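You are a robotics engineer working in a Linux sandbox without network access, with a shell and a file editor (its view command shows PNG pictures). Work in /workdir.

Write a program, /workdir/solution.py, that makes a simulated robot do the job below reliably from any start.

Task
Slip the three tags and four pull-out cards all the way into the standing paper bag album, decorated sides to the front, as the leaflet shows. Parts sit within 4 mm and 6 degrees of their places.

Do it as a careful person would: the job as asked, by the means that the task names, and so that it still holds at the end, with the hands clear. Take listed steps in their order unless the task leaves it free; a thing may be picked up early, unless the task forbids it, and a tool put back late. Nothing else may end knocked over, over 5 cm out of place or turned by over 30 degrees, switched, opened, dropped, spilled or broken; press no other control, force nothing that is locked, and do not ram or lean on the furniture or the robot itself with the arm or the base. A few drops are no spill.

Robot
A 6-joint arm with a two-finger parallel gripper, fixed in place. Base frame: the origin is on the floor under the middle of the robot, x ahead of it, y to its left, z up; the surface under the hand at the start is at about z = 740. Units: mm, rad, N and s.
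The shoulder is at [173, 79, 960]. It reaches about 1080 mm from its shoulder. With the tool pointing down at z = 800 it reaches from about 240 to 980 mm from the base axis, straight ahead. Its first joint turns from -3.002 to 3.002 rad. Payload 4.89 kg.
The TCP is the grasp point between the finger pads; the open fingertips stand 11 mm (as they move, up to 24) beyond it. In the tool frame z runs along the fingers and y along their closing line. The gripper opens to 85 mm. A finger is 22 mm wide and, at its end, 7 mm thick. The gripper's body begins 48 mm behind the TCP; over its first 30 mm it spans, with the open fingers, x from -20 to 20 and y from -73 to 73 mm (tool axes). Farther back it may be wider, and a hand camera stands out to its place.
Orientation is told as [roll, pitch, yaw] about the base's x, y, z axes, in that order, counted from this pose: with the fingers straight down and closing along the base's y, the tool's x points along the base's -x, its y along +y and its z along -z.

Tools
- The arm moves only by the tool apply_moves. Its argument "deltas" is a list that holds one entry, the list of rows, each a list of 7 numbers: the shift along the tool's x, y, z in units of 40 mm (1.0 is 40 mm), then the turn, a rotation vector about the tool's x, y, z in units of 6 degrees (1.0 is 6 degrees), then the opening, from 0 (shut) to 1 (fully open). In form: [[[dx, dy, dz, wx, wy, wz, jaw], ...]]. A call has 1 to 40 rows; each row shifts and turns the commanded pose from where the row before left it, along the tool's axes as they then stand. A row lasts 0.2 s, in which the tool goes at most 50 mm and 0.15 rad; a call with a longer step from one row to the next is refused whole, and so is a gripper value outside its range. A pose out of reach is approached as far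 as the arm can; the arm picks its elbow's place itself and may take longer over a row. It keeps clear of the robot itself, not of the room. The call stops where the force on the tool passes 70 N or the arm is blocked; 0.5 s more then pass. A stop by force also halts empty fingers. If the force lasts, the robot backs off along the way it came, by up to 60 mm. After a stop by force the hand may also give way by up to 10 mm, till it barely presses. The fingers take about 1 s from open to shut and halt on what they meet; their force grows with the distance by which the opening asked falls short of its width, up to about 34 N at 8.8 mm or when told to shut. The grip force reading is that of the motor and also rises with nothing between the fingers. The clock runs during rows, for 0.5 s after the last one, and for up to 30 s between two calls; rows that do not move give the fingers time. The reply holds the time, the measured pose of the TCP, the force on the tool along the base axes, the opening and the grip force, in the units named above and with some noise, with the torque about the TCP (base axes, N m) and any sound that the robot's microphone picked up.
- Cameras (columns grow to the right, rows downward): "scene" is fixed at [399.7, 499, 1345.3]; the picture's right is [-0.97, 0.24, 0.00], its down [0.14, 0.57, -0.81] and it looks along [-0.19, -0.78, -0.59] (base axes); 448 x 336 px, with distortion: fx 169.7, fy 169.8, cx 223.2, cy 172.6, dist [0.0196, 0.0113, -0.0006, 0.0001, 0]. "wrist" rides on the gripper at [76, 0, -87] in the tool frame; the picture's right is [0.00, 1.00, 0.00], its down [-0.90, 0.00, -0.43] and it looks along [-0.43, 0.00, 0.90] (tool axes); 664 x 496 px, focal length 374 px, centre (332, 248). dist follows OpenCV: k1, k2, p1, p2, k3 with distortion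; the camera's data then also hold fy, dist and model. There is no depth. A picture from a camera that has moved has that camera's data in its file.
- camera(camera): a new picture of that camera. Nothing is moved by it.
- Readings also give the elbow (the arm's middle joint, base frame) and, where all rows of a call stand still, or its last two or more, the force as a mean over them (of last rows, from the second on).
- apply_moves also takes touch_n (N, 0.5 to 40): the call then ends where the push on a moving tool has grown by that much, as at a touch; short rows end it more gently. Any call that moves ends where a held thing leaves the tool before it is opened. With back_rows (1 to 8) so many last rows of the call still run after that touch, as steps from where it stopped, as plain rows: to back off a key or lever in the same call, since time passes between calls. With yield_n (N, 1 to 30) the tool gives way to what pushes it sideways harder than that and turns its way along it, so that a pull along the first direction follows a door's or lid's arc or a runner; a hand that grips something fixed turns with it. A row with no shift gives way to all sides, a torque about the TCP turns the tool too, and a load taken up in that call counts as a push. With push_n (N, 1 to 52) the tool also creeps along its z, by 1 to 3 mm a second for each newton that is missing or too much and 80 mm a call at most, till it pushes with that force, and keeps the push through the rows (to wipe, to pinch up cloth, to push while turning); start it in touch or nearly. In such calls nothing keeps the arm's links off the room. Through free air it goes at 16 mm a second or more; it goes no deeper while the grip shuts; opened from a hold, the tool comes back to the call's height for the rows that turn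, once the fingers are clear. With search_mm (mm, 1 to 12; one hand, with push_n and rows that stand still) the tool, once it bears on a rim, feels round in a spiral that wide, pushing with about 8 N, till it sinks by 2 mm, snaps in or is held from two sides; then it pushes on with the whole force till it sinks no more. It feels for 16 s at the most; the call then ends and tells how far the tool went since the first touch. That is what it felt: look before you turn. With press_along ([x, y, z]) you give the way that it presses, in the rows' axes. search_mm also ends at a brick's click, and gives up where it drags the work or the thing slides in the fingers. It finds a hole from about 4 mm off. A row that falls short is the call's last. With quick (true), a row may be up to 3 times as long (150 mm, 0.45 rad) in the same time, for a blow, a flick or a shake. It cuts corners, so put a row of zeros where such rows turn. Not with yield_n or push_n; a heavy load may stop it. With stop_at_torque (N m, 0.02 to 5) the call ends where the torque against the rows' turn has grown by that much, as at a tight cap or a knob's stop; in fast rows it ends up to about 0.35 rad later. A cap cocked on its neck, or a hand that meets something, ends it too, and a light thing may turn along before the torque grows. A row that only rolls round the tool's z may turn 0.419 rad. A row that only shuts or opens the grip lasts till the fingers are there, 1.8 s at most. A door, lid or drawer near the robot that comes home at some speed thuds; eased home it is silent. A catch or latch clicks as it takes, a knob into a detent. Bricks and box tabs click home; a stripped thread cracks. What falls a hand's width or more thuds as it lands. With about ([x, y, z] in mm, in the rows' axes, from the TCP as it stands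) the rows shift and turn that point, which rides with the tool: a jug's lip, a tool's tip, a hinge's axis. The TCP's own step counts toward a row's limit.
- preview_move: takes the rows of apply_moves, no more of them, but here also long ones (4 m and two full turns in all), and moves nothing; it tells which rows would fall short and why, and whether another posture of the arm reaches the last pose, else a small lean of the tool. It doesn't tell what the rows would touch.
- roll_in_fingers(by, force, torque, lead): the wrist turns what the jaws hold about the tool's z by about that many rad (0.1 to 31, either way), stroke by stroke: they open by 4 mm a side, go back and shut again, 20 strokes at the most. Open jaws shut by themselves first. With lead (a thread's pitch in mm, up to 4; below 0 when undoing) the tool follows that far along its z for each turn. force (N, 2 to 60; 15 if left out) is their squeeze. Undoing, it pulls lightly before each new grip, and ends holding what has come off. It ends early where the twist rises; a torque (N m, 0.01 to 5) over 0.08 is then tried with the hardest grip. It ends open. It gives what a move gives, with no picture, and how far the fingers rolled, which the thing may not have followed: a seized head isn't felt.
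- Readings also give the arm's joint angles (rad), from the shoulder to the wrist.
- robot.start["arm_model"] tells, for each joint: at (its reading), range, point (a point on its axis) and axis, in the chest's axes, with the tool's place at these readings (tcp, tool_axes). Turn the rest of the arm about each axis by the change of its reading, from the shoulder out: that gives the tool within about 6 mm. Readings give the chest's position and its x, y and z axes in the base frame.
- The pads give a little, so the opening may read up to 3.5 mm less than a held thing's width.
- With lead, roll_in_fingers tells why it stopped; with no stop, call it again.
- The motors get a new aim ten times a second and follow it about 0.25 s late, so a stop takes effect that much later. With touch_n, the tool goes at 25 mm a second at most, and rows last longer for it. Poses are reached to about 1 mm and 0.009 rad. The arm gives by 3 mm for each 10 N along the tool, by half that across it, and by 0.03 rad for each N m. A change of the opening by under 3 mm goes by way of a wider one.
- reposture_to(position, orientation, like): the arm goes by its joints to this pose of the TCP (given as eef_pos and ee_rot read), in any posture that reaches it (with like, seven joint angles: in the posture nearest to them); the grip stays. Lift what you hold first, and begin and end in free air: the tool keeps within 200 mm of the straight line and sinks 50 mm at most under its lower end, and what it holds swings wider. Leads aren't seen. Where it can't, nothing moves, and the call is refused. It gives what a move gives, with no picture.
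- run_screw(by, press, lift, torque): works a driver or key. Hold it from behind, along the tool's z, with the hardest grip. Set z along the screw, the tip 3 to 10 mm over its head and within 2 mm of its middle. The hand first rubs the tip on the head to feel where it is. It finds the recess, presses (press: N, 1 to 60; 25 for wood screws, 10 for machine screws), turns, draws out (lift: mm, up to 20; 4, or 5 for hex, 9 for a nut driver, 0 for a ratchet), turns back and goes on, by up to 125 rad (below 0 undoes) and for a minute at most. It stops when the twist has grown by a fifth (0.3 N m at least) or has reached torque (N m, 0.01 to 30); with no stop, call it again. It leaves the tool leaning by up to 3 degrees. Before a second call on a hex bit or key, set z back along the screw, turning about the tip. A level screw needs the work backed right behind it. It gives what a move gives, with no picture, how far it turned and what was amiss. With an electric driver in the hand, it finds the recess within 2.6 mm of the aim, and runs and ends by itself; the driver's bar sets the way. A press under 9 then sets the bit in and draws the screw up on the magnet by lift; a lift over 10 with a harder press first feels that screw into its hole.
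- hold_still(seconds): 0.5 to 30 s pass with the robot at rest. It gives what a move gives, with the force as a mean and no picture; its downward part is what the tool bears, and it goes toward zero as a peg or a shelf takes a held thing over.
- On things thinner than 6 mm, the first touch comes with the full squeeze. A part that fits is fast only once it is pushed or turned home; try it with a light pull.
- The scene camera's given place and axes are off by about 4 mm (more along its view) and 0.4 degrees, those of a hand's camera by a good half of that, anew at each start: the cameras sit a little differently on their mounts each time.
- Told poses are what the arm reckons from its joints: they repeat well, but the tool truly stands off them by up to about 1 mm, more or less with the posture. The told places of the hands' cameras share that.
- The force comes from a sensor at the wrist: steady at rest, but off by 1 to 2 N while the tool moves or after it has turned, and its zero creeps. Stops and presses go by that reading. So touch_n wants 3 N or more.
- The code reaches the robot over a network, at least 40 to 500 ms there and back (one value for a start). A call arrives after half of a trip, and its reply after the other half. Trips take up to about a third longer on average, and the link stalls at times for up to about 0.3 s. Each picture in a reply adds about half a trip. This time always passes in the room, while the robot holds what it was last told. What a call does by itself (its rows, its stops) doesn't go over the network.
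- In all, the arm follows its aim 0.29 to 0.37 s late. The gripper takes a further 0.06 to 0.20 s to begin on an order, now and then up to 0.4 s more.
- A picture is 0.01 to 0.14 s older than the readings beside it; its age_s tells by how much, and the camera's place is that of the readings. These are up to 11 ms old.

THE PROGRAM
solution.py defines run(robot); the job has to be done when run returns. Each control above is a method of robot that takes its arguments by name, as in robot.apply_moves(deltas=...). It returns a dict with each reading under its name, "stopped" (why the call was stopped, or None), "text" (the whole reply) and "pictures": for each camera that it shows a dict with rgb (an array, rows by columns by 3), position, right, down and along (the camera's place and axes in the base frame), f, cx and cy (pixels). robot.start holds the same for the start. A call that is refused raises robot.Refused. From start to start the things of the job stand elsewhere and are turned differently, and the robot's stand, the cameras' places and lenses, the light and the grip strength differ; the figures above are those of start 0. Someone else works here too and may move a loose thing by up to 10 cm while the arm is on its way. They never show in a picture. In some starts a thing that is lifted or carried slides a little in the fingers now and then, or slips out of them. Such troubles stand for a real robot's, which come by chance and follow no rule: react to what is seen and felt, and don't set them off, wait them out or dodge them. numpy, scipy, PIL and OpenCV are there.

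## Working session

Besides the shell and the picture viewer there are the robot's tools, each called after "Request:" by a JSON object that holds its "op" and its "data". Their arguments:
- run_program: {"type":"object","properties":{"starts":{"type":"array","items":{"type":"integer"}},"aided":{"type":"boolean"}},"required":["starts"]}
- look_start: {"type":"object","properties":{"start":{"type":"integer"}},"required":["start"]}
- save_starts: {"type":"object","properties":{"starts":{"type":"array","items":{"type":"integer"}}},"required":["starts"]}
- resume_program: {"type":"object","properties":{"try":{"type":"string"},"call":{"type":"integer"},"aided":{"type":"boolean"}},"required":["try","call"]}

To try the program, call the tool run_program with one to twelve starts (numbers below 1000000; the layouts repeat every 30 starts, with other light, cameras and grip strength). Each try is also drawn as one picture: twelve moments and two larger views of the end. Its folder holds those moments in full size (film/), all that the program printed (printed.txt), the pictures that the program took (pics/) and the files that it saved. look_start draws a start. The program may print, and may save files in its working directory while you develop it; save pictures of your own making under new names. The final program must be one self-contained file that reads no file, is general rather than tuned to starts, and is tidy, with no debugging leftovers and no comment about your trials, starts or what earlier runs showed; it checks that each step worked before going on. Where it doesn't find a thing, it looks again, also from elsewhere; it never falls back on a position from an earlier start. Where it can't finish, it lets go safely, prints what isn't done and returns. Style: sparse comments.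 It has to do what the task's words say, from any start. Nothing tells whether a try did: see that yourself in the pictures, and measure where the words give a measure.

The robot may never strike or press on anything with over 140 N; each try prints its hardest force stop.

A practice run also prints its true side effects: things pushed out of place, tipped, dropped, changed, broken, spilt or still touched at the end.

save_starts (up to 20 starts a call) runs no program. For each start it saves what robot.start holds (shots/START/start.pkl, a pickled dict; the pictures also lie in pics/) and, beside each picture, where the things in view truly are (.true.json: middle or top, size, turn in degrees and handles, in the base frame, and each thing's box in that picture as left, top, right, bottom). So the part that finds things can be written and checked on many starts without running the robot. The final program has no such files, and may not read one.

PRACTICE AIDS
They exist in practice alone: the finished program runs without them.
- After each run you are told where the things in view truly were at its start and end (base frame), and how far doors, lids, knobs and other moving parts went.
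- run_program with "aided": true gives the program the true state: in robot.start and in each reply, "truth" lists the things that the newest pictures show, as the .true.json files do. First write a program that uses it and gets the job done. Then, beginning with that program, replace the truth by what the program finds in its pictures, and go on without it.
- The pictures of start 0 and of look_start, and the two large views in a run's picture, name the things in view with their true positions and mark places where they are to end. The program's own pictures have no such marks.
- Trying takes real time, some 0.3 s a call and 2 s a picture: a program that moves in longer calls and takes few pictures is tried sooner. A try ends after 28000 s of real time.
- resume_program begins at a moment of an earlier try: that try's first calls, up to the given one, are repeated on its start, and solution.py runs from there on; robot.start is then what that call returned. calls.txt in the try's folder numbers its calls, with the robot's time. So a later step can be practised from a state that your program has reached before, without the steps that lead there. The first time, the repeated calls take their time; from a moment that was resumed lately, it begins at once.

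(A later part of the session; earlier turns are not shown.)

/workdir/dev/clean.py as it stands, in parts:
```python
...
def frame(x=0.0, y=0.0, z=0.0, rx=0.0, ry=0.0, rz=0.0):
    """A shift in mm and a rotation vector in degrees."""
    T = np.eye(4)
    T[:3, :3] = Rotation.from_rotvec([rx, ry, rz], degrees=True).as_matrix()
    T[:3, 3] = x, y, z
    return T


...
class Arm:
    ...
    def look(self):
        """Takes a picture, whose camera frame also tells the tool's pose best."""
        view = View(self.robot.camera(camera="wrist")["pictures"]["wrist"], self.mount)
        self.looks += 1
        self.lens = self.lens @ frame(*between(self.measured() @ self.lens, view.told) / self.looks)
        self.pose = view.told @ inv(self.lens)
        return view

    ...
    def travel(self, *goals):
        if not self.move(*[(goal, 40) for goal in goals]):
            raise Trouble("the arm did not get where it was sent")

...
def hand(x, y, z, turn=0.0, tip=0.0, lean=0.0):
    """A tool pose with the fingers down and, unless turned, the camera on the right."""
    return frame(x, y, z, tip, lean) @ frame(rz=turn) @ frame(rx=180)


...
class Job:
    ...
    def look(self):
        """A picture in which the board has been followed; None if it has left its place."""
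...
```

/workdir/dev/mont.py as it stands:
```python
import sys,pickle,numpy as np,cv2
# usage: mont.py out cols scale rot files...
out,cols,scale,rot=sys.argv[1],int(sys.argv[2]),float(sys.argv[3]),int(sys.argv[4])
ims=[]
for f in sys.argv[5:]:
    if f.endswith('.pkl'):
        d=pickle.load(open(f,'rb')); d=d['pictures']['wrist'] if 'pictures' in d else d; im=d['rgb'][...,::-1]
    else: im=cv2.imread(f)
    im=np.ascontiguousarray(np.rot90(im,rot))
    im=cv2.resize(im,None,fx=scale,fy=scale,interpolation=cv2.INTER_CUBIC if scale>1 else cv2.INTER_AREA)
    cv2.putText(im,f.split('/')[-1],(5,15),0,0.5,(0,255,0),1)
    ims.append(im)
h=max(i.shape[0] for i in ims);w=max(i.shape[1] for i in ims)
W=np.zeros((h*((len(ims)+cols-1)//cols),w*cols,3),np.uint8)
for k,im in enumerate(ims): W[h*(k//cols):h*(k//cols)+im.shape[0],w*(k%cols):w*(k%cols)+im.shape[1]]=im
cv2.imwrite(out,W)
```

Request:
{"op": "run_program", "data": {"starts": [6,8,10,12,13,14,15,16,17,19,20,21], "aided": true}}

```text
start 6: the program ran to its end; ended at 59 s after 31 calls; force stops 0; side effects: none; picture: runs/011_start6/film.png
truly, at the start (base frame, mm): floral pull-out middle [661.0, 205.0, 823.0], turned -90.0 degrees; fern pull-out middle [525.0, 205.0, 823.0], turned -90.0 degrees; dotted pull-out middle [729.0, 205.0, 823.0], turned -90.0 degrees; striped pull-out middle [593.0, 205.0, 823.0], turned -90.0 degrees; lace bookmark middle [533.0, -335.0, 810.0], turned -90.0 degrees; daisy bookmark middle [684.0, -335.0, 810.0], turned -90.0 degrees; button bookmark middle [609.0, -335.0, 810.0], turned -90.0 degrees
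truly, at the end (base frame, mm): floral pull-out middle [661.0, 205.0, 823.0], turned -90.0 degrees; fern pull-out middle [525.0, 205.0, 823.0], turned -90.0 degrees; dotted pull-out middle [729.0, 205.0, 823.0], turned -90.0 degrees; striped pull-out middle [593.0, 205.0, 823.0], turned -90.0 degrees; lace bookmark middle [627.0, -142.0, 769.0], turned -76.0 degrees; daisy bookmark middle [684.0, -335.0, 810.0], turned -90.0 degrees; button bookmark middle [609.0, -335.0, 810.0], turned -90.0 degrees; zigzag bag album middle [683.0, -70.0, 816.0], turned -90.0 degrees; pocket project board middle [630.0, -70.0, 759.0], turned -90.0 degrees; album pocket leaflet middle [917.0, -81.0, 873.0], turned -90.0 degrees
Stopped: the arm did not get where it was sent. Not in the album: lace tag, daisy tag, button tag, floral card, fern card, dotted card, striped card.

start 8: the program ran to its end; ended at 349 s after 181 calls; force stops 0; side effects: none; picture: runs/011_start8/film.png
truly, at the start (base frame, mm): floral pull-out middle [661.0, 155.0, 823.0], turned -90.0 degrees; fern pull-out middle [525.0, 155.0, 823.0], turned -90.0 degrees; dotted pull-out middle [729.0, 155.0, 823.0], turned -90.0 degrees; striped pull-out middle [593.0, 155.0, 823.0], turned -90.0 degrees; lace bookmark middle [533.0, -385.0, 810.0], turned -90.0 degrees; daisy bookmark middle [684.0, -385.0, 810.0], turned -90.0 degrees; button bookmark middle [609.0, -385.0, 810.0], turned -90.0 degrees; zigzag bag album middle [683.0, -120.0, 816.0], turned -90.0 degrees; pocket project board middle [630.0, -120.0, 759.0], turned -90.0 degrees
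truly, at the end (base frame, mm): floral pull-out middle [685.0, 26.0, 827.0], turned -72.0 degrees; fern pull-out middle [685.0, -73.0, 827.0], turned -108.0 degrees; dotted pull-out middle [686.0, -173.0, 827.0], turned -72.0 degrees; striped pull-out middle [685.0, -271.0, 827.0], turned -108.0 degrees; lace bookmark middle [673.0, 42.0, 842.0], turned -71.0 degrees; daisy bookmark middle [684.0, -53.0, 842.0], turned -108.0 degrees; button bookmark middle [673.0, -157.0, 842.0], turned -72.0 degrees; zigzag bag album middle [683.0, -122.0, 816.0], turned -90.0 degrees; pocket project board middle [630.0, -120.0, 759.0], turned -90.0 degrees
All tags and cards are in the album.

start 10: the program ran to its end; ended at 496 s after 264 calls; force stops 0; side effects: none; picture: runs/011_start10/film.png
truly, at the start (base frame, mm): floral pull-out middle [661.0, 205.0, 823.0], turned -90.0 degrees; fern pull-out middle [525.0, 205.0, 823.0], turned -90.0 degrees; dotted pull-out middle [729.0, 205.0, 823.0], turned -90.0 degrees; striped pull-out middle [593.0, 205.0, 823.0], turned -90.0 degrees; lace bookmark middle [533.0, -335.0, 810.0], turned -90.0 degrees; daisy bookmark middle [684.0, -335.0, 810.0], turned -90.0 degrees; button bookmark middle [609.0, -335.0, 810.0], turned -90.0 degrees; zigzag bag album middle [683.0, -70.0, 816.0], turned -90.0 degrees; pocket project board middle [630.0, -70.0, 759.0], turned -90.0 degrees
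truly, at the end (base frame, mm): floral pull-out middle [684.0, 77.0, 827.0], turned -72.0 degrees; fern pull-out middle [684.0, -23.0, 827.0], turned -108.0 degrees; dotted pull-out middle [685.0, -123.0, 827.0], turned -72.0 degrees; striped pull-out middle [684.0, -222.0, 827.0], turned -108.0 degrees; lace bookmark middle [672.0, 92.0, 842.0], turned -72.0 degrees; daisy bookmark middle [683.0, -3.0, 842.0], turned -108.0 degrees; button bookmark middle [674.0, -107.0, 842.0], turned -72.0 degrees; zigzag bag album middle [683.0, -72.0, 816.0], turned -90.0 degrees; pocket project board middle [630.0, -70.0, 759.0], turned -90.0 degrees
All tags and cards are in the album.

start 12: the program ran to its end; ended at 384 s after 181 calls; force stops 0; side effects: none; picture: runs/011_start12/film.png
truly, at the start (base frame, mm): floral pull-out middle [661.0, 205.0, 823.0], turned -90.0 degrees; fern pull-out middle [525.0, 205.0, 823.0], turned -90.0 degrees; dotted pull-out middle [729.0, 205.0, 823.0], turned -90.0 degrees; striped pull-out middle [593.0, 205.0, 823.0], turned -90.0 degrees; lace bookmark middle [533.0, -335.0, 810.0], turned -90.0 degrees; daisy bookmark middle [684.0, -335.0, 810.0], turned -90.0 degrees; button bookmark middle [609.0, -335.0, 810.0], turned -90.0 degrees
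truly, at the end (base frame, mm): floral pull-out middle [685.0, 78.0, 827.0], turned -71.0 degrees; fern pull-out middle [684.0, -22.0, 827.0], turned -108.0 degrees; dotted pull-out middle [685.0, -122.0, 827.0], turned -72.0 degrees; striped pull-out middle [685.0, -219.0, 827.0], turned -108.0 degrees; lace bookmark middle [673.0, 93.0, 842.0], turned -72.0 degrees; daisy bookmark middle [685.0, -2.0, 842.0], turned -108.0 degrees; button bookmark middle [674.0, -106.0, 842.0], turned -72.0 degrees; zigzag bag album middle [683.0, -71.0, 816.0], turned -90.0 degrees; pocket project board middle [630.0, -70.0, 759.0], turned -90.0 degrees
All tags and cards are in the album.

start 13: the program ran to its end; ended at 462 s after 235 calls; force stops 0; side effects: none; picture: runs/011_start13/film.png
truly, at the start (base frame, mm): floral pull-out middle [661.0, 205.0, 823.0], turned -90.0 degrees; fern pull-out middle [525.0, 205.0, 823.0], turned -90.0 degrees; dotted pull-out middle [729.0, 205.0, 823.0], turned -90.0 degrees; striped pull-out middle [593.0, 205.0, 823.0], turned -90.0 degrees; lace bookmark middle [533.0, -335.0, 810.0], turned -90.0 degrees; daisy bookmark middle [684.0, -335.0, 810.0], turned -90.0 degrees; button bookmark middle [609.0, -335.0, 810.0], turned -90.0 degrees; zigzag bag album middle [683.0, -70.0, 816.0], turned -90.0 degrees; pocket project board middle [630.0, -70.0, 759.0], turned -90.0 degrees
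truly, at the end (base frame, mm): floral pull-out middle [685.0, 76.0, 827.0], turned -71.0 degrees; fern pull-out middle [685.0, -23.0, 827.0], turned -108.0 degrees; dotted pull-out middle [685.0, -123.0, 827.0], turned -72.0 degrees; striped pull-out middle [686.0, -222.0, 827.0], turned -108.0 degrees; lace bookmark middle [672.0, 93.0, 842.0], turned -72.0 degrees; daisy bookmark middle [684.0, -3.0, 842.0], turned -108.0 degrees; button bookmark middle [672.0, -107.0, 842.0], turned -72.0 degrees; zigzag bag album middle [683.0, -72.0, 816.0], turned -90.0 degrees; pocket project board middle [630.0, -70.0, 759.0], turned -90.0 degrees; album pocket leaflet middle [920.0, -99.0, 873.0], turned -89.0 degrees
All tags and cards are in the album.

start 14: the program ran to its end; ended at 485 s after 247 calls; force stops 0; side effects: none; picture: runs/011_start14/film.png
truly, at the start (base frame, mm): floral pull-out middle [661.0, 205.0, 823.0], turned -90.0 degrees; fern pull-out middle [525.0, 205.0, 823.0], turned -90.0 degrees; dotted pull-out middle [729.0, 205.0, 823.0], turned -90.0 degrees; striped pull-out middle [593.0, 205.0, 823.0], turned -90.0 degrees; lace bookmark middle [533.0, -335.0, 810.0], turned -90.0 degrees; daisy bookmark middle [683.0, -335.0, 810.0], turned -90.0 degrees; button bookmark middle [609.0, -335.0, 810.0], turned -90.0 degrees; cloth middle [624.0, 433.0, 746.0], its own corners [[486.0, 535.0, 743.0], [485.0, 328.0, 745.0], [775.0, 353.0, 741.0], [762.0, 491.0, 741.0]], 59% lying open
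truly, at the end (base frame, mm): floral pull-out middle [686.0, 76.0, 827.0], turned -72.0 degrees; fern pull-out middle [685.0, -22.0, 827.0], turned -108.0 degrees; dotted pull-out middle [686.0, -123.0, 827.0], turned -71.0 degrees; striped pull-out middle [684.0, -222.0, 827.0], turned -108.0 degrees; lace bookmark middle [672.0, 93.0, 842.0], turned -72.0 degrees; daisy bookmark middle [685.0, -3.0, 842.0], turned -108.0 degrees; button bookmark middle [673.0, -107.0, 842.0], turned -72.0 degrees; zigzag bag album middle [683.0, -72.0, 816.0], turned -90.0 degrees; pocket project board middle [630.0, -70.0, 759.0], turned -90.0 degrees
All tags and cards are in the album.

start 15: the program ran to its end; ended at 447 s after 215 calls; force stops 0; side effects: none; picture: runs/011_start15/film.png
truly, at the start (base frame, mm): floral pull-out middle [711.0, 205.0, 823.0], turned -90.0 degrees; fern pull-out middle [575.0, 205.0, 823.0], turned -90.0 degrees; dotted pull-out middle [779.0, 205.0, 823.0], turned -90.0 degrees; striped pull-out middle [643.0, 205.0, 823.0], turned -90.0 degrees; lace bookmark middle [583.0, -335.0, 810.0], turned -90.0 degrees; daisy bookmark middle [733.0, -335.0, 810.0], turned -90.0 degrees; button bookmark middle [659.0, -335.0, 810.0], turned -90.0 degrees; zigzag bag album middle [733.0, -70.0, 816.0], turned -90.0 degrees
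truly, at the end (base frame, mm): floral pull-out middle [736.0, 79.0, 827.0], turned -72.0 degrees; fern pull-out middle [736.0, -22.0, 827.0], turned -108.0 degrees; dotted pull-out middle [735.0, -120.0, 827.0], turned -72.0 degrees; striped pull-out middle [735.0, -220.0, 827.0], turned -108.0 degrees; lace bookmark middle [722.0, 96.0, 842.0], turned -72.0 degrees; daisy bookmark middle [735.0, -2.0, 842.0], turned -108.0 degrees; button bookmark middle [724.0, -106.0, 842.0], turned -72.0 degrees; zigzag bag album middle [733.0, -71.0, 816.0], turned -90.0 degrees; pocket project board middle [680.0, -70.0, 759.0], turned -90.0 degrees
All tags and cards are in the album.

start 16: the program ran to its end; ended at 478 s after 223 calls; force stops 0; side effects: none; picture: runs/011_start16/film.png
truly, at the start (base frame, mm): floral pull-out middle [661.0, 155.0, 823.0], turned -90.0 degrees; fern pull-out middle [525.0, 155.0, 823.0], turned -90.0 degrees; dotted pull-out middle [729.0, 155.0, 823.0], turned -90.0 degrees; striped pull-out middle [593.0, 155.0, 823.0], turned -90.0 degrees; lace bookmark middle [533.0, -385.0, 810.0], turned -90.0 degrees; daisy bookmark middle [683.0, -385.0, 810.0], turned -90.0 degrees; button bookmark middle [609.0, -385.0, 810.0], turned -90.0 degrees; zigzag bag album middle [683.0, -120.0, 816.0], turned -90.0 degrees; pocket project board middle [630.0, -120.0, 759.0], turned -90.0 degrees
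truly, at the end (base frame, mm): floral pull-out middle [685.0, 26.0, 827.0], turned -72.0 degrees; fern pull-out middle [684.0, -73.0, 827.0], turned -108.0 degrees; dotted pull-out middle [685.0, -173.0, 827.0], turned -72.0 degrees; striped pull-out middle [684.0, -271.0, 827.0], turned -108.0 degrees; lace bookmark middle [672.0, 43.0, 842.0], turned -72.0 degrees; daisy bookmark middle [684.0, -53.0, 842.0], turned -108.0 degrees; button bookmark middle [673.0, -157.0, 842.0], turned -72.0 degrees; zigzag bag album middle [683.0, -122.0, 816.0], turned -90.0 degrees; pocket project board middle [630.0, -120.0, 759.0], turned -90.0 degrees; album pocket leaflet middle [918.0, -146.0, 873.0], turned -89.0 degrees
All tags and cards are in the album.

start 17: the program ran to its end; ended at 639 s after 313 calls; force stops 0; side effects: none; picture: runs/011_start17/film.png
truly, at the start (base frame, mm): floral pull-out middle [661.0, 205.0, 823.0], turned -90.0 degrees; fern pull-out middle [525.0, 205.0, 823.0], turned -90.0 degrees; dotted pull-out middle [729.0, 205.0, 823.0], turned -90.0 degrees; striped pull-out middle [593.0, 205.0, 823.0], turned -90.0 degrees; lace bookmark middle [533.0, -335.0, 810.0], turned -90.0 degrees; daisy bookmark middle [684.0, -335.0, 810.0], turned -90.0 degrees; button bookmark middle [609.0, -335.0, 810.0], turned -90.0 degrees; zigzag bag album middle [683.0, -70.0, 816.0], turned -90.0 degrees; pocket project board middle [630.0, -70.0, 759.0], turned -90.0 degrees
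truly, at the end (base frame, mm): floral pull-out middle [685.0, 76.0, 827.0], turned -72.0 degrees; fern pull-out middle [684.0, -23.0, 827.0], turned -108.0 degrees; dotted pull-out middle [685.0, -122.0, 827.0], turned -71.0 degrees; striped pull-out middle [684.0, -222.0, 827.0], turned -108.0 degrees; lace bookmark middle [672.0, 93.0, 842.0], turned -72.0 degrees; daisy bookmark middle [685.0, -3.0, 842.0], turned -108.0 degrees; button bookmark middle [672.0, -107.0, 842.0], turned -72.0 degrees; zigzag bag album middle [683.0, -72.0, 816.0], turned -90.0 degrees; pocket project board middle [630.0, -70.0, 759.0], turned -90.0 degrees
All tags and cards are in the album.

start 19: the program ran to its end; ended at 466 s after 231 calls; force stops 0; side effects: none; picture: runs/011_start19/film.png
truly, at the start (base frame, mm): floral pull-out middle [661.0, 205.0, 823.0], turned -90.0 degrees; fern pull-out middle [525.0, 205.0, 823.0], turned -90.0 degrees; dotted pull-out middle [729.0, 205.0, 823.0], turned -90.0 degrees; striped pull-out middle [593.0, 205.0, 823.0], turned -90.0 degrees; lace bookmark middle [533.0, -335.0, 810.0], turned -90.0 degrees; daisy bookmark middle [683.0, -335.0, 810.0], turned -90.0 degrees; button bookmark middle [609.0, -335.0, 810.0], turned -90.0 degrees; cloth middle [624.0, 433.0, 746.0], its own corners [[486.0, 535.0, 743.0], [485.0, 328.0, 745.0], [775.0, 353.0, 741.0], [762.0, 491.0, 741.0]], 59% lying open
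truly, at the end (base frame, mm): floral pull-out middle [685.0, 76.0, 827.0], turned -72.0 degrees; fern pull-out middle [685.0, -22.0, 827.0], turned -108.0 degrees; dotted pull-out middle [685.0, -123.0, 827.0], turned -72.0 degrees; striped pull-out middle [684.0, -222.0, 827.0], turned -108.0 degrees; lace bookmark middle [673.0, 92.0, 842.0], turned -72.0 degrees; daisy bookmark middle [684.0, -3.0, 842.0], turned -108.0 degrees; button bookmark middle [672.0, -107.0, 842.0], turned -72.0 degrees; zigzag bag album middle [683.0, -72.0, 816.0], turned -90.0 degrees; pocket project board middle [630.0, -70.0, 759.0], turned -90.0 degrees
All tags and cards are in the album.

start 20: the program ran to its end; ended at 408 s after 229 calls; force stops 0; side effects: none; picture: runs/011_start20/film.png
truly, at the start (base frame, mm): floral pull-out middle [661.0, 205.0, 823.0], turned -90.0 degrees; fern pull-out middle [525.0, 205.0, 823.0], turned -90.0 degrees; dotted pull-out middle [729.0, 205.0, 823.0], turned -90.0 degrees; striped pull-out middle [593.0, 205.0, 823.0], turned -90.0 degrees; lace bookmark middle [533.0, -335.0, 810.0], turned -90.0 degrees; daisy bookmark middle [684.0, -335.0, 810.0], turned -90.0 degrees; button bookmark middle [609.0, -335.0, 810.0], turned -90.0 degrees; zigzag bag album middle [683.0, -70.0, 816.0], turned -90.0 degrees; pocket project board middle [630.0, -70.0, 759.0], turned -90.0 degrees
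truly, at the end (base frame, mm): floral pull-out middle [686.0, 77.0, 827.0], turned -72.0 degrees; fern pull-out middle [685.0, -23.0, 827.0], turned -108.0 degrees; dotted pull-out middle [686.0, -123.0, 827.0], turned -72.0 degrees; striped pull-out middle [685.0, -221.0, 827.0], turned -108.0 degrees; lace bookmark middle [673.0, 93.0, 842.0], turned -72.0 degrees; daisy bookmark middle [683.0, -3.0, 842.0], turned -108.0 degrees; button bookmark middle [674.0, -106.0, 842.0], turned -72.0 degrees; zigzag bag album middle [683.0, -72.0, 816.0], turned -90.0 degrees; pocket project board middle [630.0, -70.0, 759.0], turned -90.0 degrees
All tags and cards are in the album.

start 21: the program ran to its end; ended at 462 s after 247 calls; force stops 0; side effects: none; picture: runs/011_start21/film.png
truly, at the start (base frame, mm): floral pull-out middle [711.0, 155.0, 823.0], turned -90.0 degrees; fern pull-out middle [575.0, 155.0, 823.0], turned -90.0 degrees; dotted pull-out middle [779.0, 155.0, 823.0], turned -90.0 degrees; striped pull-out middle [643.0, 155.0, 823.0], turned -90.0 degrees; lace bookmark middle [583.0, -385.0, 810.0], turned -90.0 degrees; daisy bookmark middle [734.0, -385.0, 810.0], turned -90.0 degrees; button bookmark middle [659.0, -385.0, 810.0], turned -90.0 degrees; zigzag bag album middle [733.0, -120.0, 816.0], turned -90.0 degrees; pocket project board middle [680.0, -120.0, 759.0], turned -90.0 degrees
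truly, at the end (base frame, mm): floral pull-out middle [735.0, 27.0, 827.0], turned -72.0 degrees; fern pull-out middle [735.0, -73.0, 827.0], turned -108.0 degrees; dotted pull-out middle [735.0, -173.0, 827.0], turned -72.0 degrees; striped pull-out middle [734.0, -272.0, 827.0], turned -108.0 degrees; lace bookmark middle [722.0, 43.0, 842.0], turned -72.0 degrees; daisy bookmark middle [733.0, -52.0, 842.0], turned -108.0 degrees; button bookmark middle [722.0, -157.0, 842.0], turned -72.0 degrees; zigzag bag album middle [733.0, -122.0, 816.0], turned -90.0 degrees; pocket project board middle [680.0, -120.0, 759.0], turned -90.0 degrees; album pocket leaflet middle [964.0, -241.0, 873.0], turned -91.0 degrees
All tags and cards are in the album.
```

```bash
cd /workdir && cat > dev/summ.py <<'E'
import sys,re,glob
for d in sorted(sum([glob.glob(a) for a in sys.argv[1:]],[]),key=lambda s:(s.split('_start')[0],int(s.split('start')[-1]))):
    L=open(d+'/log.txt').read().split('\n'); out=[]; 
    num=lambda s:[float(x) for x in re.findall(r'-?\d+\.\d*',s.replace('float64',''))]
    for i,l in enumerate(L):
        if ' calibrate ' in l: out.append('mount '+str(num(l)[7:])+' z %.1f'%num(l)[3] if 'None' not in l else 'CALFAIL')
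        if '>> place' in l: out.append('\n  '+l.split()[4][:4]+':')
        if 'fit_edges' in l and 'fit_part' not in L[i+1]: v=num(l); out.append('alb(%.1f,%.1f|%.2f)'%(v[1],v[2],v[7]))
        elif 'fit_edges' in l: v=num(l); out.append('p(%.1f,%.1f|%.2f%s)'%(v[1],v[3],v[7],' NONE' if 'None' in L[i+1] else ''))
        if 'find_corner None' in l: out.append('nocorner')
        if 'track_board None' in l: out.append('NOTRACK'+l.split()[1])
        if 'fit_held' in l: v=num(l); out.append('h(%.1f,%.1f,%.1f)'%tuple(v[1:4]))
        if 'stopped' in l: v=num(l.split('}')[1]); out.append(('SLIP' if 'left the' in l else 'T')+'%.1f'%(v[2]-758))
        elif 'SLIPPED' in l: out.append('slip')
    print(d,' '.join(out))
E
python3 dev/summ.py 'runs/011_*'
```

```text
runs/011_start6 mount [-0.75, -0.85, -2.91, -0.18, -0.31, -0.02] z 759.2 
  lace: alb(0.0,-0.4|0.77) p(-1.1,0.0|0.96) SLIP268.3
runs/011_start8 mount [-0.98, -2.08, 4.26, 0.06, 0.07, -0.05] z 758.1 
  lace: alb(-0.0,-0.4|0.83) p(-0.8,0.0|0.89) h(-2.1,1.4,-9.8) p(2.0,-2.0|0.77) 
  dais: alb(1.5,-0.3|0.79) p(0.3,0.0|0.93) h(-1.6,0.4,-0.1) T143.9 p(0.9,-4.3|0.77) 
  butt: alb(2.1,-0.2|0.76) p(0.3,0.0|0.93) h(-2.0,0.3,-1.5) T144.8 p(0.8,-0.9|0.82) 
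  flor: alb(2.1,-0.1|0.74) p(0.5,0.0|0.95) h(-1.9,0.4,1.7) T143.8 p(0.4,0.1|1.00) 
  fern: alb(2.1,-0.2|0.70) p(0.7,-0.0|0.91) h(-2.1,0.3,1.6) T144.7 p(0.9,0.9|1.00) 
  dott: alb(1.8,-0.2|0.61) p(-0.1,0.0|0.84) NOTRACK#58 h(-1.4,0.3,0.9) T143.4 p(1.3,1.4|0.90) 
  stri: alb(1.8,0.1|0.61) p(0.5,0.0|0.93) h(-1.8,0.3,1.4) T144.6 p(-0.3,-0.2|1.00)
runs/011_start10 mount [-1.23, -1.31, -3.91, -0.01, -0.16, -0.08] z 759.3 
  lace: alb(0.3,-0.5|0.79) p(-1.5,0.0|0.93) h(-1.1,0.6,-4.7) T185.5 h(-1.0,0.7,-4.6) p(1.6,-1.0|0.95) 
  dais: alb(0.9,-0.3|0.76) p(0.3,0.0|0.96) h(-2.1,0.2,-1.3) T186.5 h(-2.1,0.2,-1.7) T145.5 p(1.5,-5.7|0.86) 
  butt: alb(2.1,-0.6|0.76) p(0.2,0.0|0.96) h(-2.1,0.2,-1.8) T146.2 p(0.8,-3.9|1.00) 
  flor: alb(2.1,-0.4|0.72) p(0.6,0.0|0.98) h(-2.3,0.4,1.6) T250.1 h(-2.0,0.3,1.6) T145.1 p(-0.3,-1.5|1.00) 
  fern: alb(2.4,-0.5|0.73) p(0.4,-0.0|0.93) h(-1.8,0.4,0.9) T250.2 h(-1.7,0.4,0.9) T250.5 h(-1.7,0.4,1.5) T252.2 h(3.6,0.4,-1.4) T148.3 p(-0.3,-1.2|1.00) 
  dott: alb(2.4,-0.5|0.69) p(0.1,0.0|1.00) h(4.5,-0.1,-1.8) T251.5 h(4.5,-0.1,-2.0) T146.8 p(0.2,-1.9|1.00) 
  stri: alb(1.8,-0.5|0.64) p(0.4,0.0|0.98) h(-1.1,0.3,3.9) T250.8 h(-2.0,0.4,0.8) T249.8 h(-2.3,0.4,0.1) T249.8 h(-2.0,0.4,0.8) T144.9 p(0.8,-1.9|1.00)
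runs/011_start12 mount [-0.23, -0.55, -11.56, 0.01, 0.3, -0.04] z 758.7 
  lace: alb(0.3,-0.3|0.82) p(-0.9,0.0|0.89) h(-0.3,0.1,-3.7) T145.8 p(1.3,0.5|0.91) 
  dais: alb(-0.3,-0.4|0.72) p(0.4,0.0|0.96) h(-2.1,-0.1,-1.3) T144.5 p(1.3,-4.4|0.82) 
  butt: alb(0.9,-0.5|0.75) p(0.3,0.0|0.96) h(-2.2,-0.1,-2.2) T146.2 p(1.5,-2.8|0.82) 
  flor: alb(1.8,-0.2|0.73) p(0.4,-0.0|0.98) h(-1.8,-0.0,1.7) T144.0 p(-0.3,-0.1|1.00) 
  fern: alb(1.8,-0.2|0.59) p(0.4,0.0|0.93) h(-1.9,-0.0,0.9) T145.1 p(0.9,0.3|1.00) 
  dott: alb(2.1,-0.3|0.59) p(-0.2,0.0|0.91) h(-1.5,-0.0,-0.1) T144.8 p(0.4,-1.1|0.90) 
  stri: alb(1.5,-0.1|0.58) p(0.4,0.0|0.98) h(-1.3,-0.0,2.8) T143.6 p(-1.7,-1.5|1.00)
runs/011_start13 mount [-0.31, 1.38, 3.52, -0.04, -0.07, -0.07] z 758.8 
  lace: alb(0.0,-0.2|0.82) p(-0.9,-0.0|0.89) SLIP184.5 alb(0.0,-0.2|0.84) p(-0.8,0.0|0.89) h(-1.6,2.4,-10.9) p(0.8,-2.3|0.91) 
  dais: alb(0.6,-0.1|0.75) p(0.3,0.0|0.93) h(-2.0,0.4,-0.8) T145.6 p(1.9,-3.7|0.86) 
  butt: alb(2.4,-0.4|0.74) p(0.3,0.0|0.96) h(-2.1,0.4,-1.7) T174.7 h(-3.2,0.4,-1.7) T144.9 p(0.5,-2.2|0.82) 
  flor: alb(2.1,-0.2|0.71) p(0.5,-0.0|0.93) h(-1.4,0.4,2.0) T144.0 p(0.8,-0.1|1.00) 
  fern: alb(2.1,-0.2|0.71) p(-0.3,-0.0|0.86) h(-1.5,0.4,-0.6) T250.7 h(-1.4,0.4,-0.6) T250.6 h(-1.4,0.4,-0.8) T250.6 h(-1.2,0.4,-0.8) T149.5 p(0.4,0.2|1.00) 
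  dott: alb(1.8,-0.1|0.65) p(-0.1,0.0|0.93) NOTRACK#75 h(-1.5,0.4,0.6) T248.3 h(-1.3,0.4,0.8) T143.2 p(0.8,-2.0|0.90) 
  stri: alb(1.8,-0.2|0.60) p(0.3,0.0|0.95) h(-1.5,0.4,1.8) T144.6 p(0.3,-1.0|0.90)
runs/011_start14 mount [-1.2, -2.48, -3.16, -0.09, 0.04, 0.08] z 758.5 
  lace: alb(0.0,-0.4|0.78) p(-1.1,-0.0|0.93) h(-0.3,0.4,-3.1) T145.5 p(0.1,-1.9|0.95) 
  dais: alb(0.0,-0.4|0.79) p(0.3,0.0|0.96) h(-1.9,0.1,0.4) T182.9 h(-2.1,0.1,-0.9) T143.9 p(2.2,0.7|0.86) 
  butt: alb(1.8,-0.6|0.70) p(0.4,0.0|0.96) h(-2.4,0.1,-1.4) T183.6 h(-2.4,0.1,-1.5) T144.3 p(1.2,-2.1|0.82) 
  flor: alb(2.1,-0.2|0.70) p(-0.1,0.0|0.84) h(-1.8,0.1,1.0) T249.6 h(-1.6,0.1,0.9) T249.5 h(-1.5,0.1,0.9) T249.8 h(-1.3,0.1,0.9) T144.4 p(1.0,0.9|1.00) 
  fern: alb(1.8,-0.3|0.72) p(0.4,0.0|0.93) h(-1.8,0.1,1.1) T145.0 p(-0.3,-0.8|1.00) 
  dott: alb(2.1,-0.3|0.67) p(-0.1,-0.0|0.95) h(-1.5,0.1,0.1) T248.9 h(-1.6,-0.0,0.3) T248.9 h(-1.5,-0.0,0.1) T249.0 h(-1.5,-0.0,0.3) T143.3 p(0.9,-1.2|1.00) 
  stri: alb(1.8,-0.3|0.69) p(0.6,0.0|0.95) h(-1.9,0.1,1.8) T145.4 p(0.3,-2.3|1.00)
runs/011_start15 mount [2.3, 0.29, 3.04, -0.1, 0.18, -0.07] z 758.5 
  lace: alb(0.0,-0.4|0.77) p(-0.9,0.0|0.93) h(-2.4,-0.1,3.1) T182.5 h(0.2,0.2,1.6) T143.8 p(-0.5,0.3|0.95) 
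  dais: alb(0.9,-0.3|0.72) p(0.4,-0.0|0.96) h(-1.7,-0.3,-0.2) T144.1 p(0.9,-2.2|0.95) 
  butt: alb(0.9,-0.2|0.70) p(0.3,0.0|0.96) h(-2.1,-0.4,-1.0) T143.7 p(1.0,-2.1|0.82) 
  flor: alb(0.9,0.0|0.68) p(0.2,0.0|0.93) h(-1.6,-0.2,1.3) T143.2 p(-0.5,0.6|1.00) 
  fern: alb(0.6,-0.1|0.68) p(0.2,0.0|0.79) h(-1.7,-0.4,0.7) T249.7 h(-1.5,-0.4,0.7) T249.4 h(-1.4,-0.4,0.8) T249.5 h(-1.6,-0.4,1.1) T144.7 p(0.6,-1.6|1.00) 
  dott: alb(0.9,-0.2|0.55) p(-0.0,0.0|0.98) h(-1.3,-0.2,0.2) T143.3 p(-0.7,0.0|1.00) 
  stri: alb(-0.9,-0.9|0.58) p(0.5,0.0|0.98) h(-2.2,-0.3,0.1) T144.1 p(0.9,0.4|1.00)
runs/011_start16 mount [-0.22, 1.41, 7.99, -0.22, 0.15, -0.11] z 758.6 
  lace: alb(0.3,-0.3|0.78) p(-1.0,0.0|0.89) h(-0.0,0.3,0.3) T145.1 p(-0.8,-0.3|0.95) 
  dais: alb(0.3,-0.5|0.74) p(0.3,0.0|0.96) h(-1.2,-0.0,0.8) T145.1 p(0.4,-2.6|0.95) 
  butt: alb(0.9,-0.5|0.72) p(0.1,-0.0|0.93) h(-1.9,-0.0,-1.8) T146.6 p(2.0,-1.7|0.91) 
  flor: alb(2.1,-0.2|0.68) p(0.5,0.0|0.98) h(-1.8,0.1,1.8) T249.2 h(-1.7,0.1,2.0) T249.1 h(-1.8,0.1,2.2) T249.3 h(-1.7,0.1,2.2) T144.6 p(0.5,-0.1|1.00) 
  fern: alb(1.5,-0.1|0.70) p(-0.3,0.0|0.86) h(-1.3,0.1,-0.5) T250.9 h(-1.2,0.1,-0.1) T145.7 p(0.5,-1.6|1.00) 
  dott: alb(1.5,-0.2|0.67) p(-0.1,0.0|0.95) h(-1.4,-0.0,0.9) T143.4 p(1.4,0.1|1.00) 
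  stri: alb(1.5,-0.2|0.67) p(0.4,0.0|0.95) h(-3.9,-0.0,-6.3) T249.8 h(-1.7,-0.0,1.6) T145.1 p(-0.7,-2.3|1.00)
runs/011_start17 mount [-0.78, -1.14, -0.46, -0.0, -0.11, 0.2] z 758.4 
  lace: alb(-0.0,-0.4|0.75) p(-1.1,-0.0|0.93) h(-0.7,0.4,-4.1) T145.4 p(-0.3,-2.6|1.00) 
  dais: alb(0.0,-0.4|0.77) p(0.3,0.0|0.96) h(-1.5,0.2,1.8) T144.5 p(0.5,-4.8|0.91) 
  butt: alb(1.2,-0.6|0.74) p(0.3,0.0|0.96) h(-2.3,0.1,-1.7) T184.6 h(-2.3,0.1,-1.6) T146.3 p(1.4,-3.5|0.82) 
  flor: alb(2.1,-0.2|0.72) p(-0.3,0.0|0.81) h(-1.8,0.3,0.2) T248.8 h(-1.9,0.3,0.5) T213.2 h(-2.4,0.3,0.7) T248.9 h(-2.3,0.3,0.3) T186.5 h(-3.1,0.3,0.7) T248.9 h(-2.9,0.3,0.7) T249.1 h(-3.3,0.2,0.6) T143.3 p(0.8,-0.2|1.00) 
  fern: alb(2.1,-0.3|0.67) p(0.2,-0.0|0.91) h(-1.3,0.3,1.4) T250.5 h(-1.7,0.4,1.3) T250.3 h(-1.8,0.4,0.5) T250.2 h(-1.7,0.4,0.7) T145.0 p(0.4,-1.0|1.00) 
  dott: alb(2.1,-0.5|0.71) p(0.2,0.0|1.00) h(-1.6,0.4,1.1) T247.8 h(-1.7,0.3,1.1) T247.8 h(-1.6,0.4,1.1) T247.7 h(-1.7,0.3,1.1) T142.7 p(0.6,-1.6|1.00) 
  stri: alb(1.8,-0.2|0.62) p(0.4,-0.0|0.98) h(-1.9,0.4,0.6) T249.2 h(-1.4,0.3,2.1) T249.3 h(-1.9,0.4,0.6) T249.2 h(-1.7,0.3,1.4) T144.3 p(0.3,-3.1|1.00)
runs/011_start19 mount [-0.31, 1.75, 0.42, -0.24, 0.04, 0.38] z 758.1 
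  lace: alb(0.0,-0.4|0.84) p(0.3,0.0|0.86) h(-1.7,0.3,-1.6) T145.4 p(1.9,0.4|1.00) 
  dais: alb(0.6,-0.2|0.75) p(0.3,0.0|0.96) h(-2.0,-0.0,-0.9) T144.6 p(2.5,-0.1|0.77) 
  butt: alb(2.7,-0.3|0.76) p(0.4,0.0|0.93) h(-1.9,0.1,-1.1) T184.6 h(-1.9,-0.0,-1.1) T143.7 p(0.1,-2.8|0.82) 
  flor: alb(2.4,-0.1|0.73) p(0.4,0.0|0.95) h(-1.9,0.1,1.7) T248.9 h(-1.7,0.1,1.7) T248.9 h(-1.9,0.1,1.7) T249.1 h(-1.7,0.1,1.7) T143.3 p(0.4,0.1|1.00) 
  fern: alb(1.8,-0.1|0.65) p(0.3,0.0|0.91) h(-1.5,0.1,0.7) T250.3 h(-1.4,0.1,0.9) T144.8 p(-0.5,0.5|1.00) 
  dott: alb(1.8,-0.1|0.64) p(-0.2,0.0|0.84) h(-1.3,0.1,0.1) T142.2 p(0.8,0.1|1.00) 
  stri: alb(2.1,0.0|0.59) p(0.3,0.0|0.98) h(-1.9,0.1,0.7) T250.0 h(-1.5,0.1,1.9) T145.2 p(0.3,-3.1|0.80)
runs/011_start20 mount [2.34, 1.4, -1.19, -0.26, -0.13, -0.04] z 758.4 
  lace: alb(0.0,-0.4|0.80) p(-1.1,0.0|0.96) h(-0.4,-0.2,-1.6) T145.4 p(0.8,-1.1|0.91) 
  dais: alb(0.3,-0.2|0.78) p(0.4,-0.0|0.96) h(-1.9,-0.6,-0.6) T144.7 p(0.5,-3.0|0.95) 
  butt: alb(0.6,-0.2|0.77) p(0.3,0.0|0.96) h(-2.1,-0.6,-1.5) T144.9 p(1.2,-1.4|0.95) 
  flor: alb(1.2,0.0|0.64) p(0.4,0.0|0.95) h(-1.8,-0.7,1.6) T248.4 h(-1.8,-0.7,1.6) T248.3 h(-1.8,-0.7,1.6) T248.2 h(-1.7,-0.7,1.8) T143.1 p(1.1,1.0|1.00) 
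  fern: alb(1.2,-0.2|0.62) p(0.4,-0.0|0.86) h(-1.8,-0.7,0.5) T145.1 p(1.1,0.2|1.00) 
  dott: alb(2.1,0.4|0.60) p(0.3,0.0|1.00) h(-1.7,-0.5,1.2) T248.5 h(-1.7,-0.7,1.4) T248.8 h(-1.5,-0.7,1.4) T248.8 h(-1.7,-0.7,1.4) T143.4 p(0.8,-0.0|0.90) 
  stri: alb(1.5,0.4|0.57) p(0.7,-0.0|0.98) h(-2.0,-0.7,1.9) T144.9 p(0.3,-1.6|1.00)
runs/011_start21 mount [-1.13, 2.65, -4.41, 0.04, -0.42, -0.15] z 758.3 
  lace: alb(0.0,-0.4|0.74) p(-1.1,0.0|0.93) h(-0.9,0.4,-8.1) T149.0 p(0.9,-1.9|0.91) 
  dais: alb(0.6,-0.1|0.77) p(0.3,0.0|1.00) h(-2.7,-0.2,-4.5) T150.1 p(0.4,-3.6|0.91) 
  butt: alb(0.9,-0.1|0.73) p(0.0,0.0|0.96) SLIP197.5 alb(1.2,-0.1|0.75) p(0.1,0.0|0.93) h(-2.0,-0.2,-1.7) T144.8 p(1.7,-1.2|0.95) 
  flor: alb(2.1,-0.2|0.72) p(-0.3,0.0|0.84) h(-1.8,-0.2,0.3) T248.3 h(-2.0,-0.2,0.3) T248.3 h(-1.8,-0.2,0.3) T248.2 h(-1.6,-0.2,0.3) T142.6 p(-0.5,-1.5|1.00) 
  fern: alb(1.8,-0.2|0.69) p(0.4,0.0|0.91) SLIP250.2 alb(1.8,-0.1|0.65) p(1.3,0.0|0.91) SLIP246.8 alb(1.8,-0.2|0.69) p(-0.2,0.0|0.84) h(-1.7,-0.2,-0.0) T249.4 h(-1.4,-0.2,-0.0) T144.4 p(0.6,-0.3|1.00) 
  dott: alb(2.1,0.1|0.68) p(-0.1,0.0|0.98) h(-1.4,-0.2,1.2) T142.7 p(0.4,-2.7|1.00) 
  stri: alb(1.5,0.0|0.71) p(0.4,0.0|0.98) h(-1.8,-0.2,1.5) T147.6 p(0.8,-2.1|1.00)
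```

```bash
cd /workdir && ls runs/011_start6/film runs/011_start6/pics | head -30; tail -8 runs/011_start6/log.txt | cut -c1-250; python3 - <<'E'
import cv2
im=cv2.imread('runs/011_start6/film.png'); cv2.imwrite('/tmp/m.png',cv2.resize(im[600:],None,fx=1.4,fy=1.4,interpolation=cv2.INTER_CUBIC))
import pickle,glob
for f in sorted(glob.glob('runs/011_start21/v*.pkl'))[:12:11]:
    d=pickle.load(open(f,'rb')); print(d['truth'][:2])
E
```

```text
runs/011_start6/film:
00_0s.png
01_8s.png
02_14s.png
03_14s.png
04_22s.png
05_27s.png
06_36s.png
07_42s.png
08_49s.png
09_49s.png
10_54s.png
11_59s.png

runs/011_start6/pics:
000_scene.json
000_scene.png
000_wrist.json
000_wrist.png
001_wrist.json
001_wrist.png
003_wrist.json
003_wrist.png
006_wrist.json
006_wrist.png
008_wrist.json
008_wrist.png
011_wrist.json
011_wrist.png
013_wrist.json
  50.3 #12 move 2 {} [535.8, -333.9, 871.0] F [-0.8, 0.4, 0.5] T [-0.05, 0.09, 0.02] open 3.6 [] 
  50.3 #13 look off [-0.38  0.16 -0.03 -0.06 -0.03  0.12]
  50.3 #13 track_board [-0.07 -0.28  0.35  0.    0.01  0.02]
  53.6 #13 move 10 {} [534.9, -334.1, 1027.1] F [0.3, -0.2, -0.2] T [0.04, 0.05, -0.01] open 3.6 [] 
  53.6 #13 << take [   0.4    -1.    111.71 -180.      0.      0.03]
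  53.6 #13 >> insert lace tag
  56.4 #13 move 12 {} [622.8, 5.9, 1026.3] F [0.9, 2.2, 0.0] T [-0.18, 0.09, -0.02] open 0.0 ['stopped in row 11: the held thing left the tool; the commanded pose is'] SLIPPED
  58.4 #13 move 6 {} [621.8, 3.3, 1108.2] F [0.1, -0.3, -0.4] T [0.05, -0.01, -0.03] open 0.0 [] 
[{'name': 'floral pull-out', 'centre': [711.0, 155.0, 823.0], 'size': [87.0, 130.0, 2.0], 'yaw': -90.0, 'tilt': 90, 'foot_top_z': [758.0, 888.0]}, {'name': 'fern pull-out', 'centre': [575.0, 155.0, 823.0], 'size': [87.0, 130.0, 2.0], 'yaw': -90.0, 'tilt': 90, 'foot_top_z': [758.0, 888.0]}]
[{'name': 'floral pull-out', 'centre': [711.0, 155.0, 823.0], 'size': [87.0, 130.0, 2.0], 'yaw': -90.0, 'tilt': 90, 'foot_top_z': [758.0, 888.0]}, {'name': 'fern pull-out', 'centre': [575.0, 155.0, 823.0], 'size': [87.0, 130.0, 2.0], 'yaw': -90.0, 'tilt': 90, 'foot_top_z': [758.0, 888.0]}]
```

View /tmp/m.png

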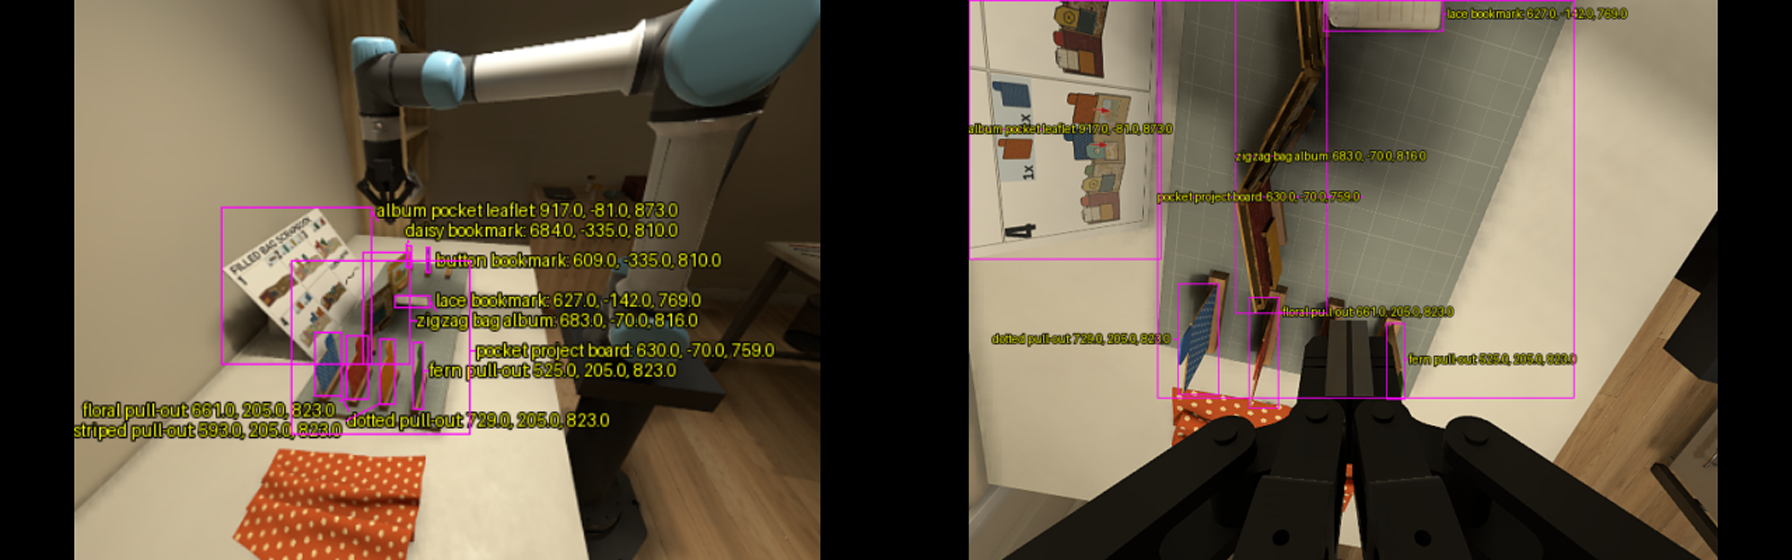

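```bash
cd /workdir && grep calibrate runs/011_start6/log.txt runs/010_start18/log.txt; tail -1 runs/011_start6/calls.txt; cat dev/clean.py > solution.py; cat >> solution.py <<'E'

def run(robot):
    job = Job(robot); arm = job.arm
    six = robot.start['opening'] < 5
    job.board = frame(630, -70 if six else -170, 758.5, rz=-90)
    arm.mount = frame(-0.75, -0.85, -2.91, -0.18, -0.31, -0.02) if six else frame(-1.1, -0.88, 1.91, -0.16, -0.1, 0.13)
    arm.opening = 85; arm.look()
    x, y = (72, -3) if six else (-271, 174)
    for p in [hand(x + 20, y - 20, 200), hand(x - 60, y - 10, 170, 0, 0, -15), hand(x, y - 30, 170, -90), hand(x, y - 100, 170, -90, 15)]:
        arm.travel(job.board @ p); job.look()
E
cat dev/logger.py >> solution.py
```

```text
runs/011_start6/log.txt:  27.5 #8 calibrate [array([630.69, -70.08, 759.23,  -0.05,  -0.06, -89.91]), array([-0.75, -0.85, -2.91, -0.18, -0.31, -0.02])]
runs/010_start18/log.txt:  24.6 #8 calibrate [array([ 630.  , -169.87,  758.35,   -0.  ,    0.1 ,  -90.03]), array([-1.1 , -0.88,  1.91, -0.16, -0.1 ,  0.13])]
31 58.4 s apply_moves
```

Request:
{"op": "resume_program", "data": {"try": "011_start6", "call": 31, "aided": true}}

```text
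start 6: the program ran to its end; ended at 69 s after 9 calls; force stops 0; side effects: none; picture: runs/012_start6/film.png
truly, at the start (base frame, mm): floral pull-out middle [661.0, 205.0, 823.0], turned -90.0 degrees; fern pull-out middle [525.0, 205.0, 823.0], turned -90.0 degrees; dotted pull-out middle [729.0, 205.0, 823.0], turned -90.0 degrees; striped pull-out middle [593.0, 205.0, 823.0], turned -90.0 degrees; lace bookmark middle [533.0, -335.0, 810.0], turned -90.0 degrees; daisy bookmark middle [684.0, -335.0, 810.0], turned -90.0 degrees; button bookmark middle [609.0, -335.0, 810.0], turned -90.0 degrees
truly, at the end (base frame, mm): floral pull-out middle [661.0, 205.0, 823.0], turned -90.0 degrees; fern pull-out middle [525.0, 205.0, 823.0], turned -90.0 degrees; dotted pull-out middle [729.0, 205.0, 823.0], turned -90.0 degrees; striped pull-out middle [593.0, 205.0, 823.0], turned -90.0 degrees; lace bookmark middle [627.0, -142.0, 769.0], turned -76.0 degrees; daisy bookmark middle [684.0, -335.0, 810.0], turned -90.0 degrees; button bookmark middle [609.0, -335.0, 810.0], turned -90.0 degrees; zigzag bag album middle [683.0, -70.0, 816.0], turned -90.0 degrees; pocket project board middle [630.0, -70.0, 759.0], turned -90.0 degrees; album pocket leaflet middle [917.0, -81.0, 873.0], turned -90.0 degrees
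```

Request:
{"op": "resume_program", "data": {"try": "010_start18", "call": 193, "aided": true}}

```text
start 18: the program ran to its end; ended at 345 s after 9 calls; force stops 0; side effects: none; picture: runs/013_start18/film.png
truly, at the start (base frame, mm): floral pull-out middle [661.0, 105.0, 823.0], turned -90.0 degrees; fern pull-out middle [525.0, 105.0, 823.0], turned -90.0 degrees; dotted pull-out middle [729.0, 105.0, 823.0], turned -90.0 degrees; striped pull-out middle [593.0, 105.0, 823.0], turned -90.0 degrees; lace bookmark middle [533.0, -435.0, 810.0], turned -90.0 degrees; daisy bookmark middle [683.0, -435.0, 810.0], turned -90.0 degrees; button bookmark middle [609.0, -435.0, 810.0], turned -90.0 degrees; cloth middle [624.0, 333.0, 746.0], its own corners [[486.0, 435.0, 743.0], [485.0, 228.0, 745.0], [775.0, 253.0, 741.0], [762.0, 391.0, 741.0]], 59% lying open
truly, at the end (base frame, mm): floral pull-out middle [685.0, -23.0, 827.0], turned -72.0 degrees; dotted pull-out middle [804.0, 101.0, 757.0], turned -90.0 degrees; striped pull-out middle [593.0, 105.0, 823.0], turned -90.0 degrees; lace bookmark middle [672.0, -6.0, 842.0], turned -72.0 degrees; daisy bookmark middle [684.0, -102.0, 842.0], turned -108.0 degrees; button bookmark middle [673.0, -205.0, 842.0], turned -72.0 degrees; zigzag bag album middle [683.0, -171.0, 816.0], turned -90.0 degrees; cloth middle [624.0, 333.0, 746.0], its own corners [[486.0, 435.0, 743.0], [485.0, 228.0, 745.0], [775.0, 253.0, 741.0], [762.0, 391.0, 741.0]], 59% lying open; pocket project board middle [630.0, -170.0, 759.0], turned -90.0 degrees; album pocket leaflet middle [914.0, -191.0, 873.0], turned -90.0 degrees
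```

```bash
cd /workdir && python3 dev/mont.py /tmp/m.png 3 0.9 0 runs/012_start6/v00[134].pkl runs/013_start18/v00[123].pkl; python3 - <<'E'
import pickle
for f in ['runs/012_start6/v001.pkl','runs/013_start18/v001.pkl']:
    print([t for t in pickle.load(open(f,'rb'))['truth'] if t.get('tilt',90)<80 and 'lea' not in t['name']][:1])
E
```

```text
[{'name': 'lace bookmark', 'centre': [627.0, -142.0, 769.0], 'size': [47.0, 104.0, 4.0], 'yaw': -76.0, 'tilt': 10, 'foot_top_z': [758.0, 780.0]}]
[{'name': 'dotted pull-out', 'centre': [804.0, 101.0, 757.0], 'size': [87.0, 130.0, 2.0], 'yaw': -90.0, 'tilt': 14, 'foot_top_z': [740.0, 773.0]}]
```

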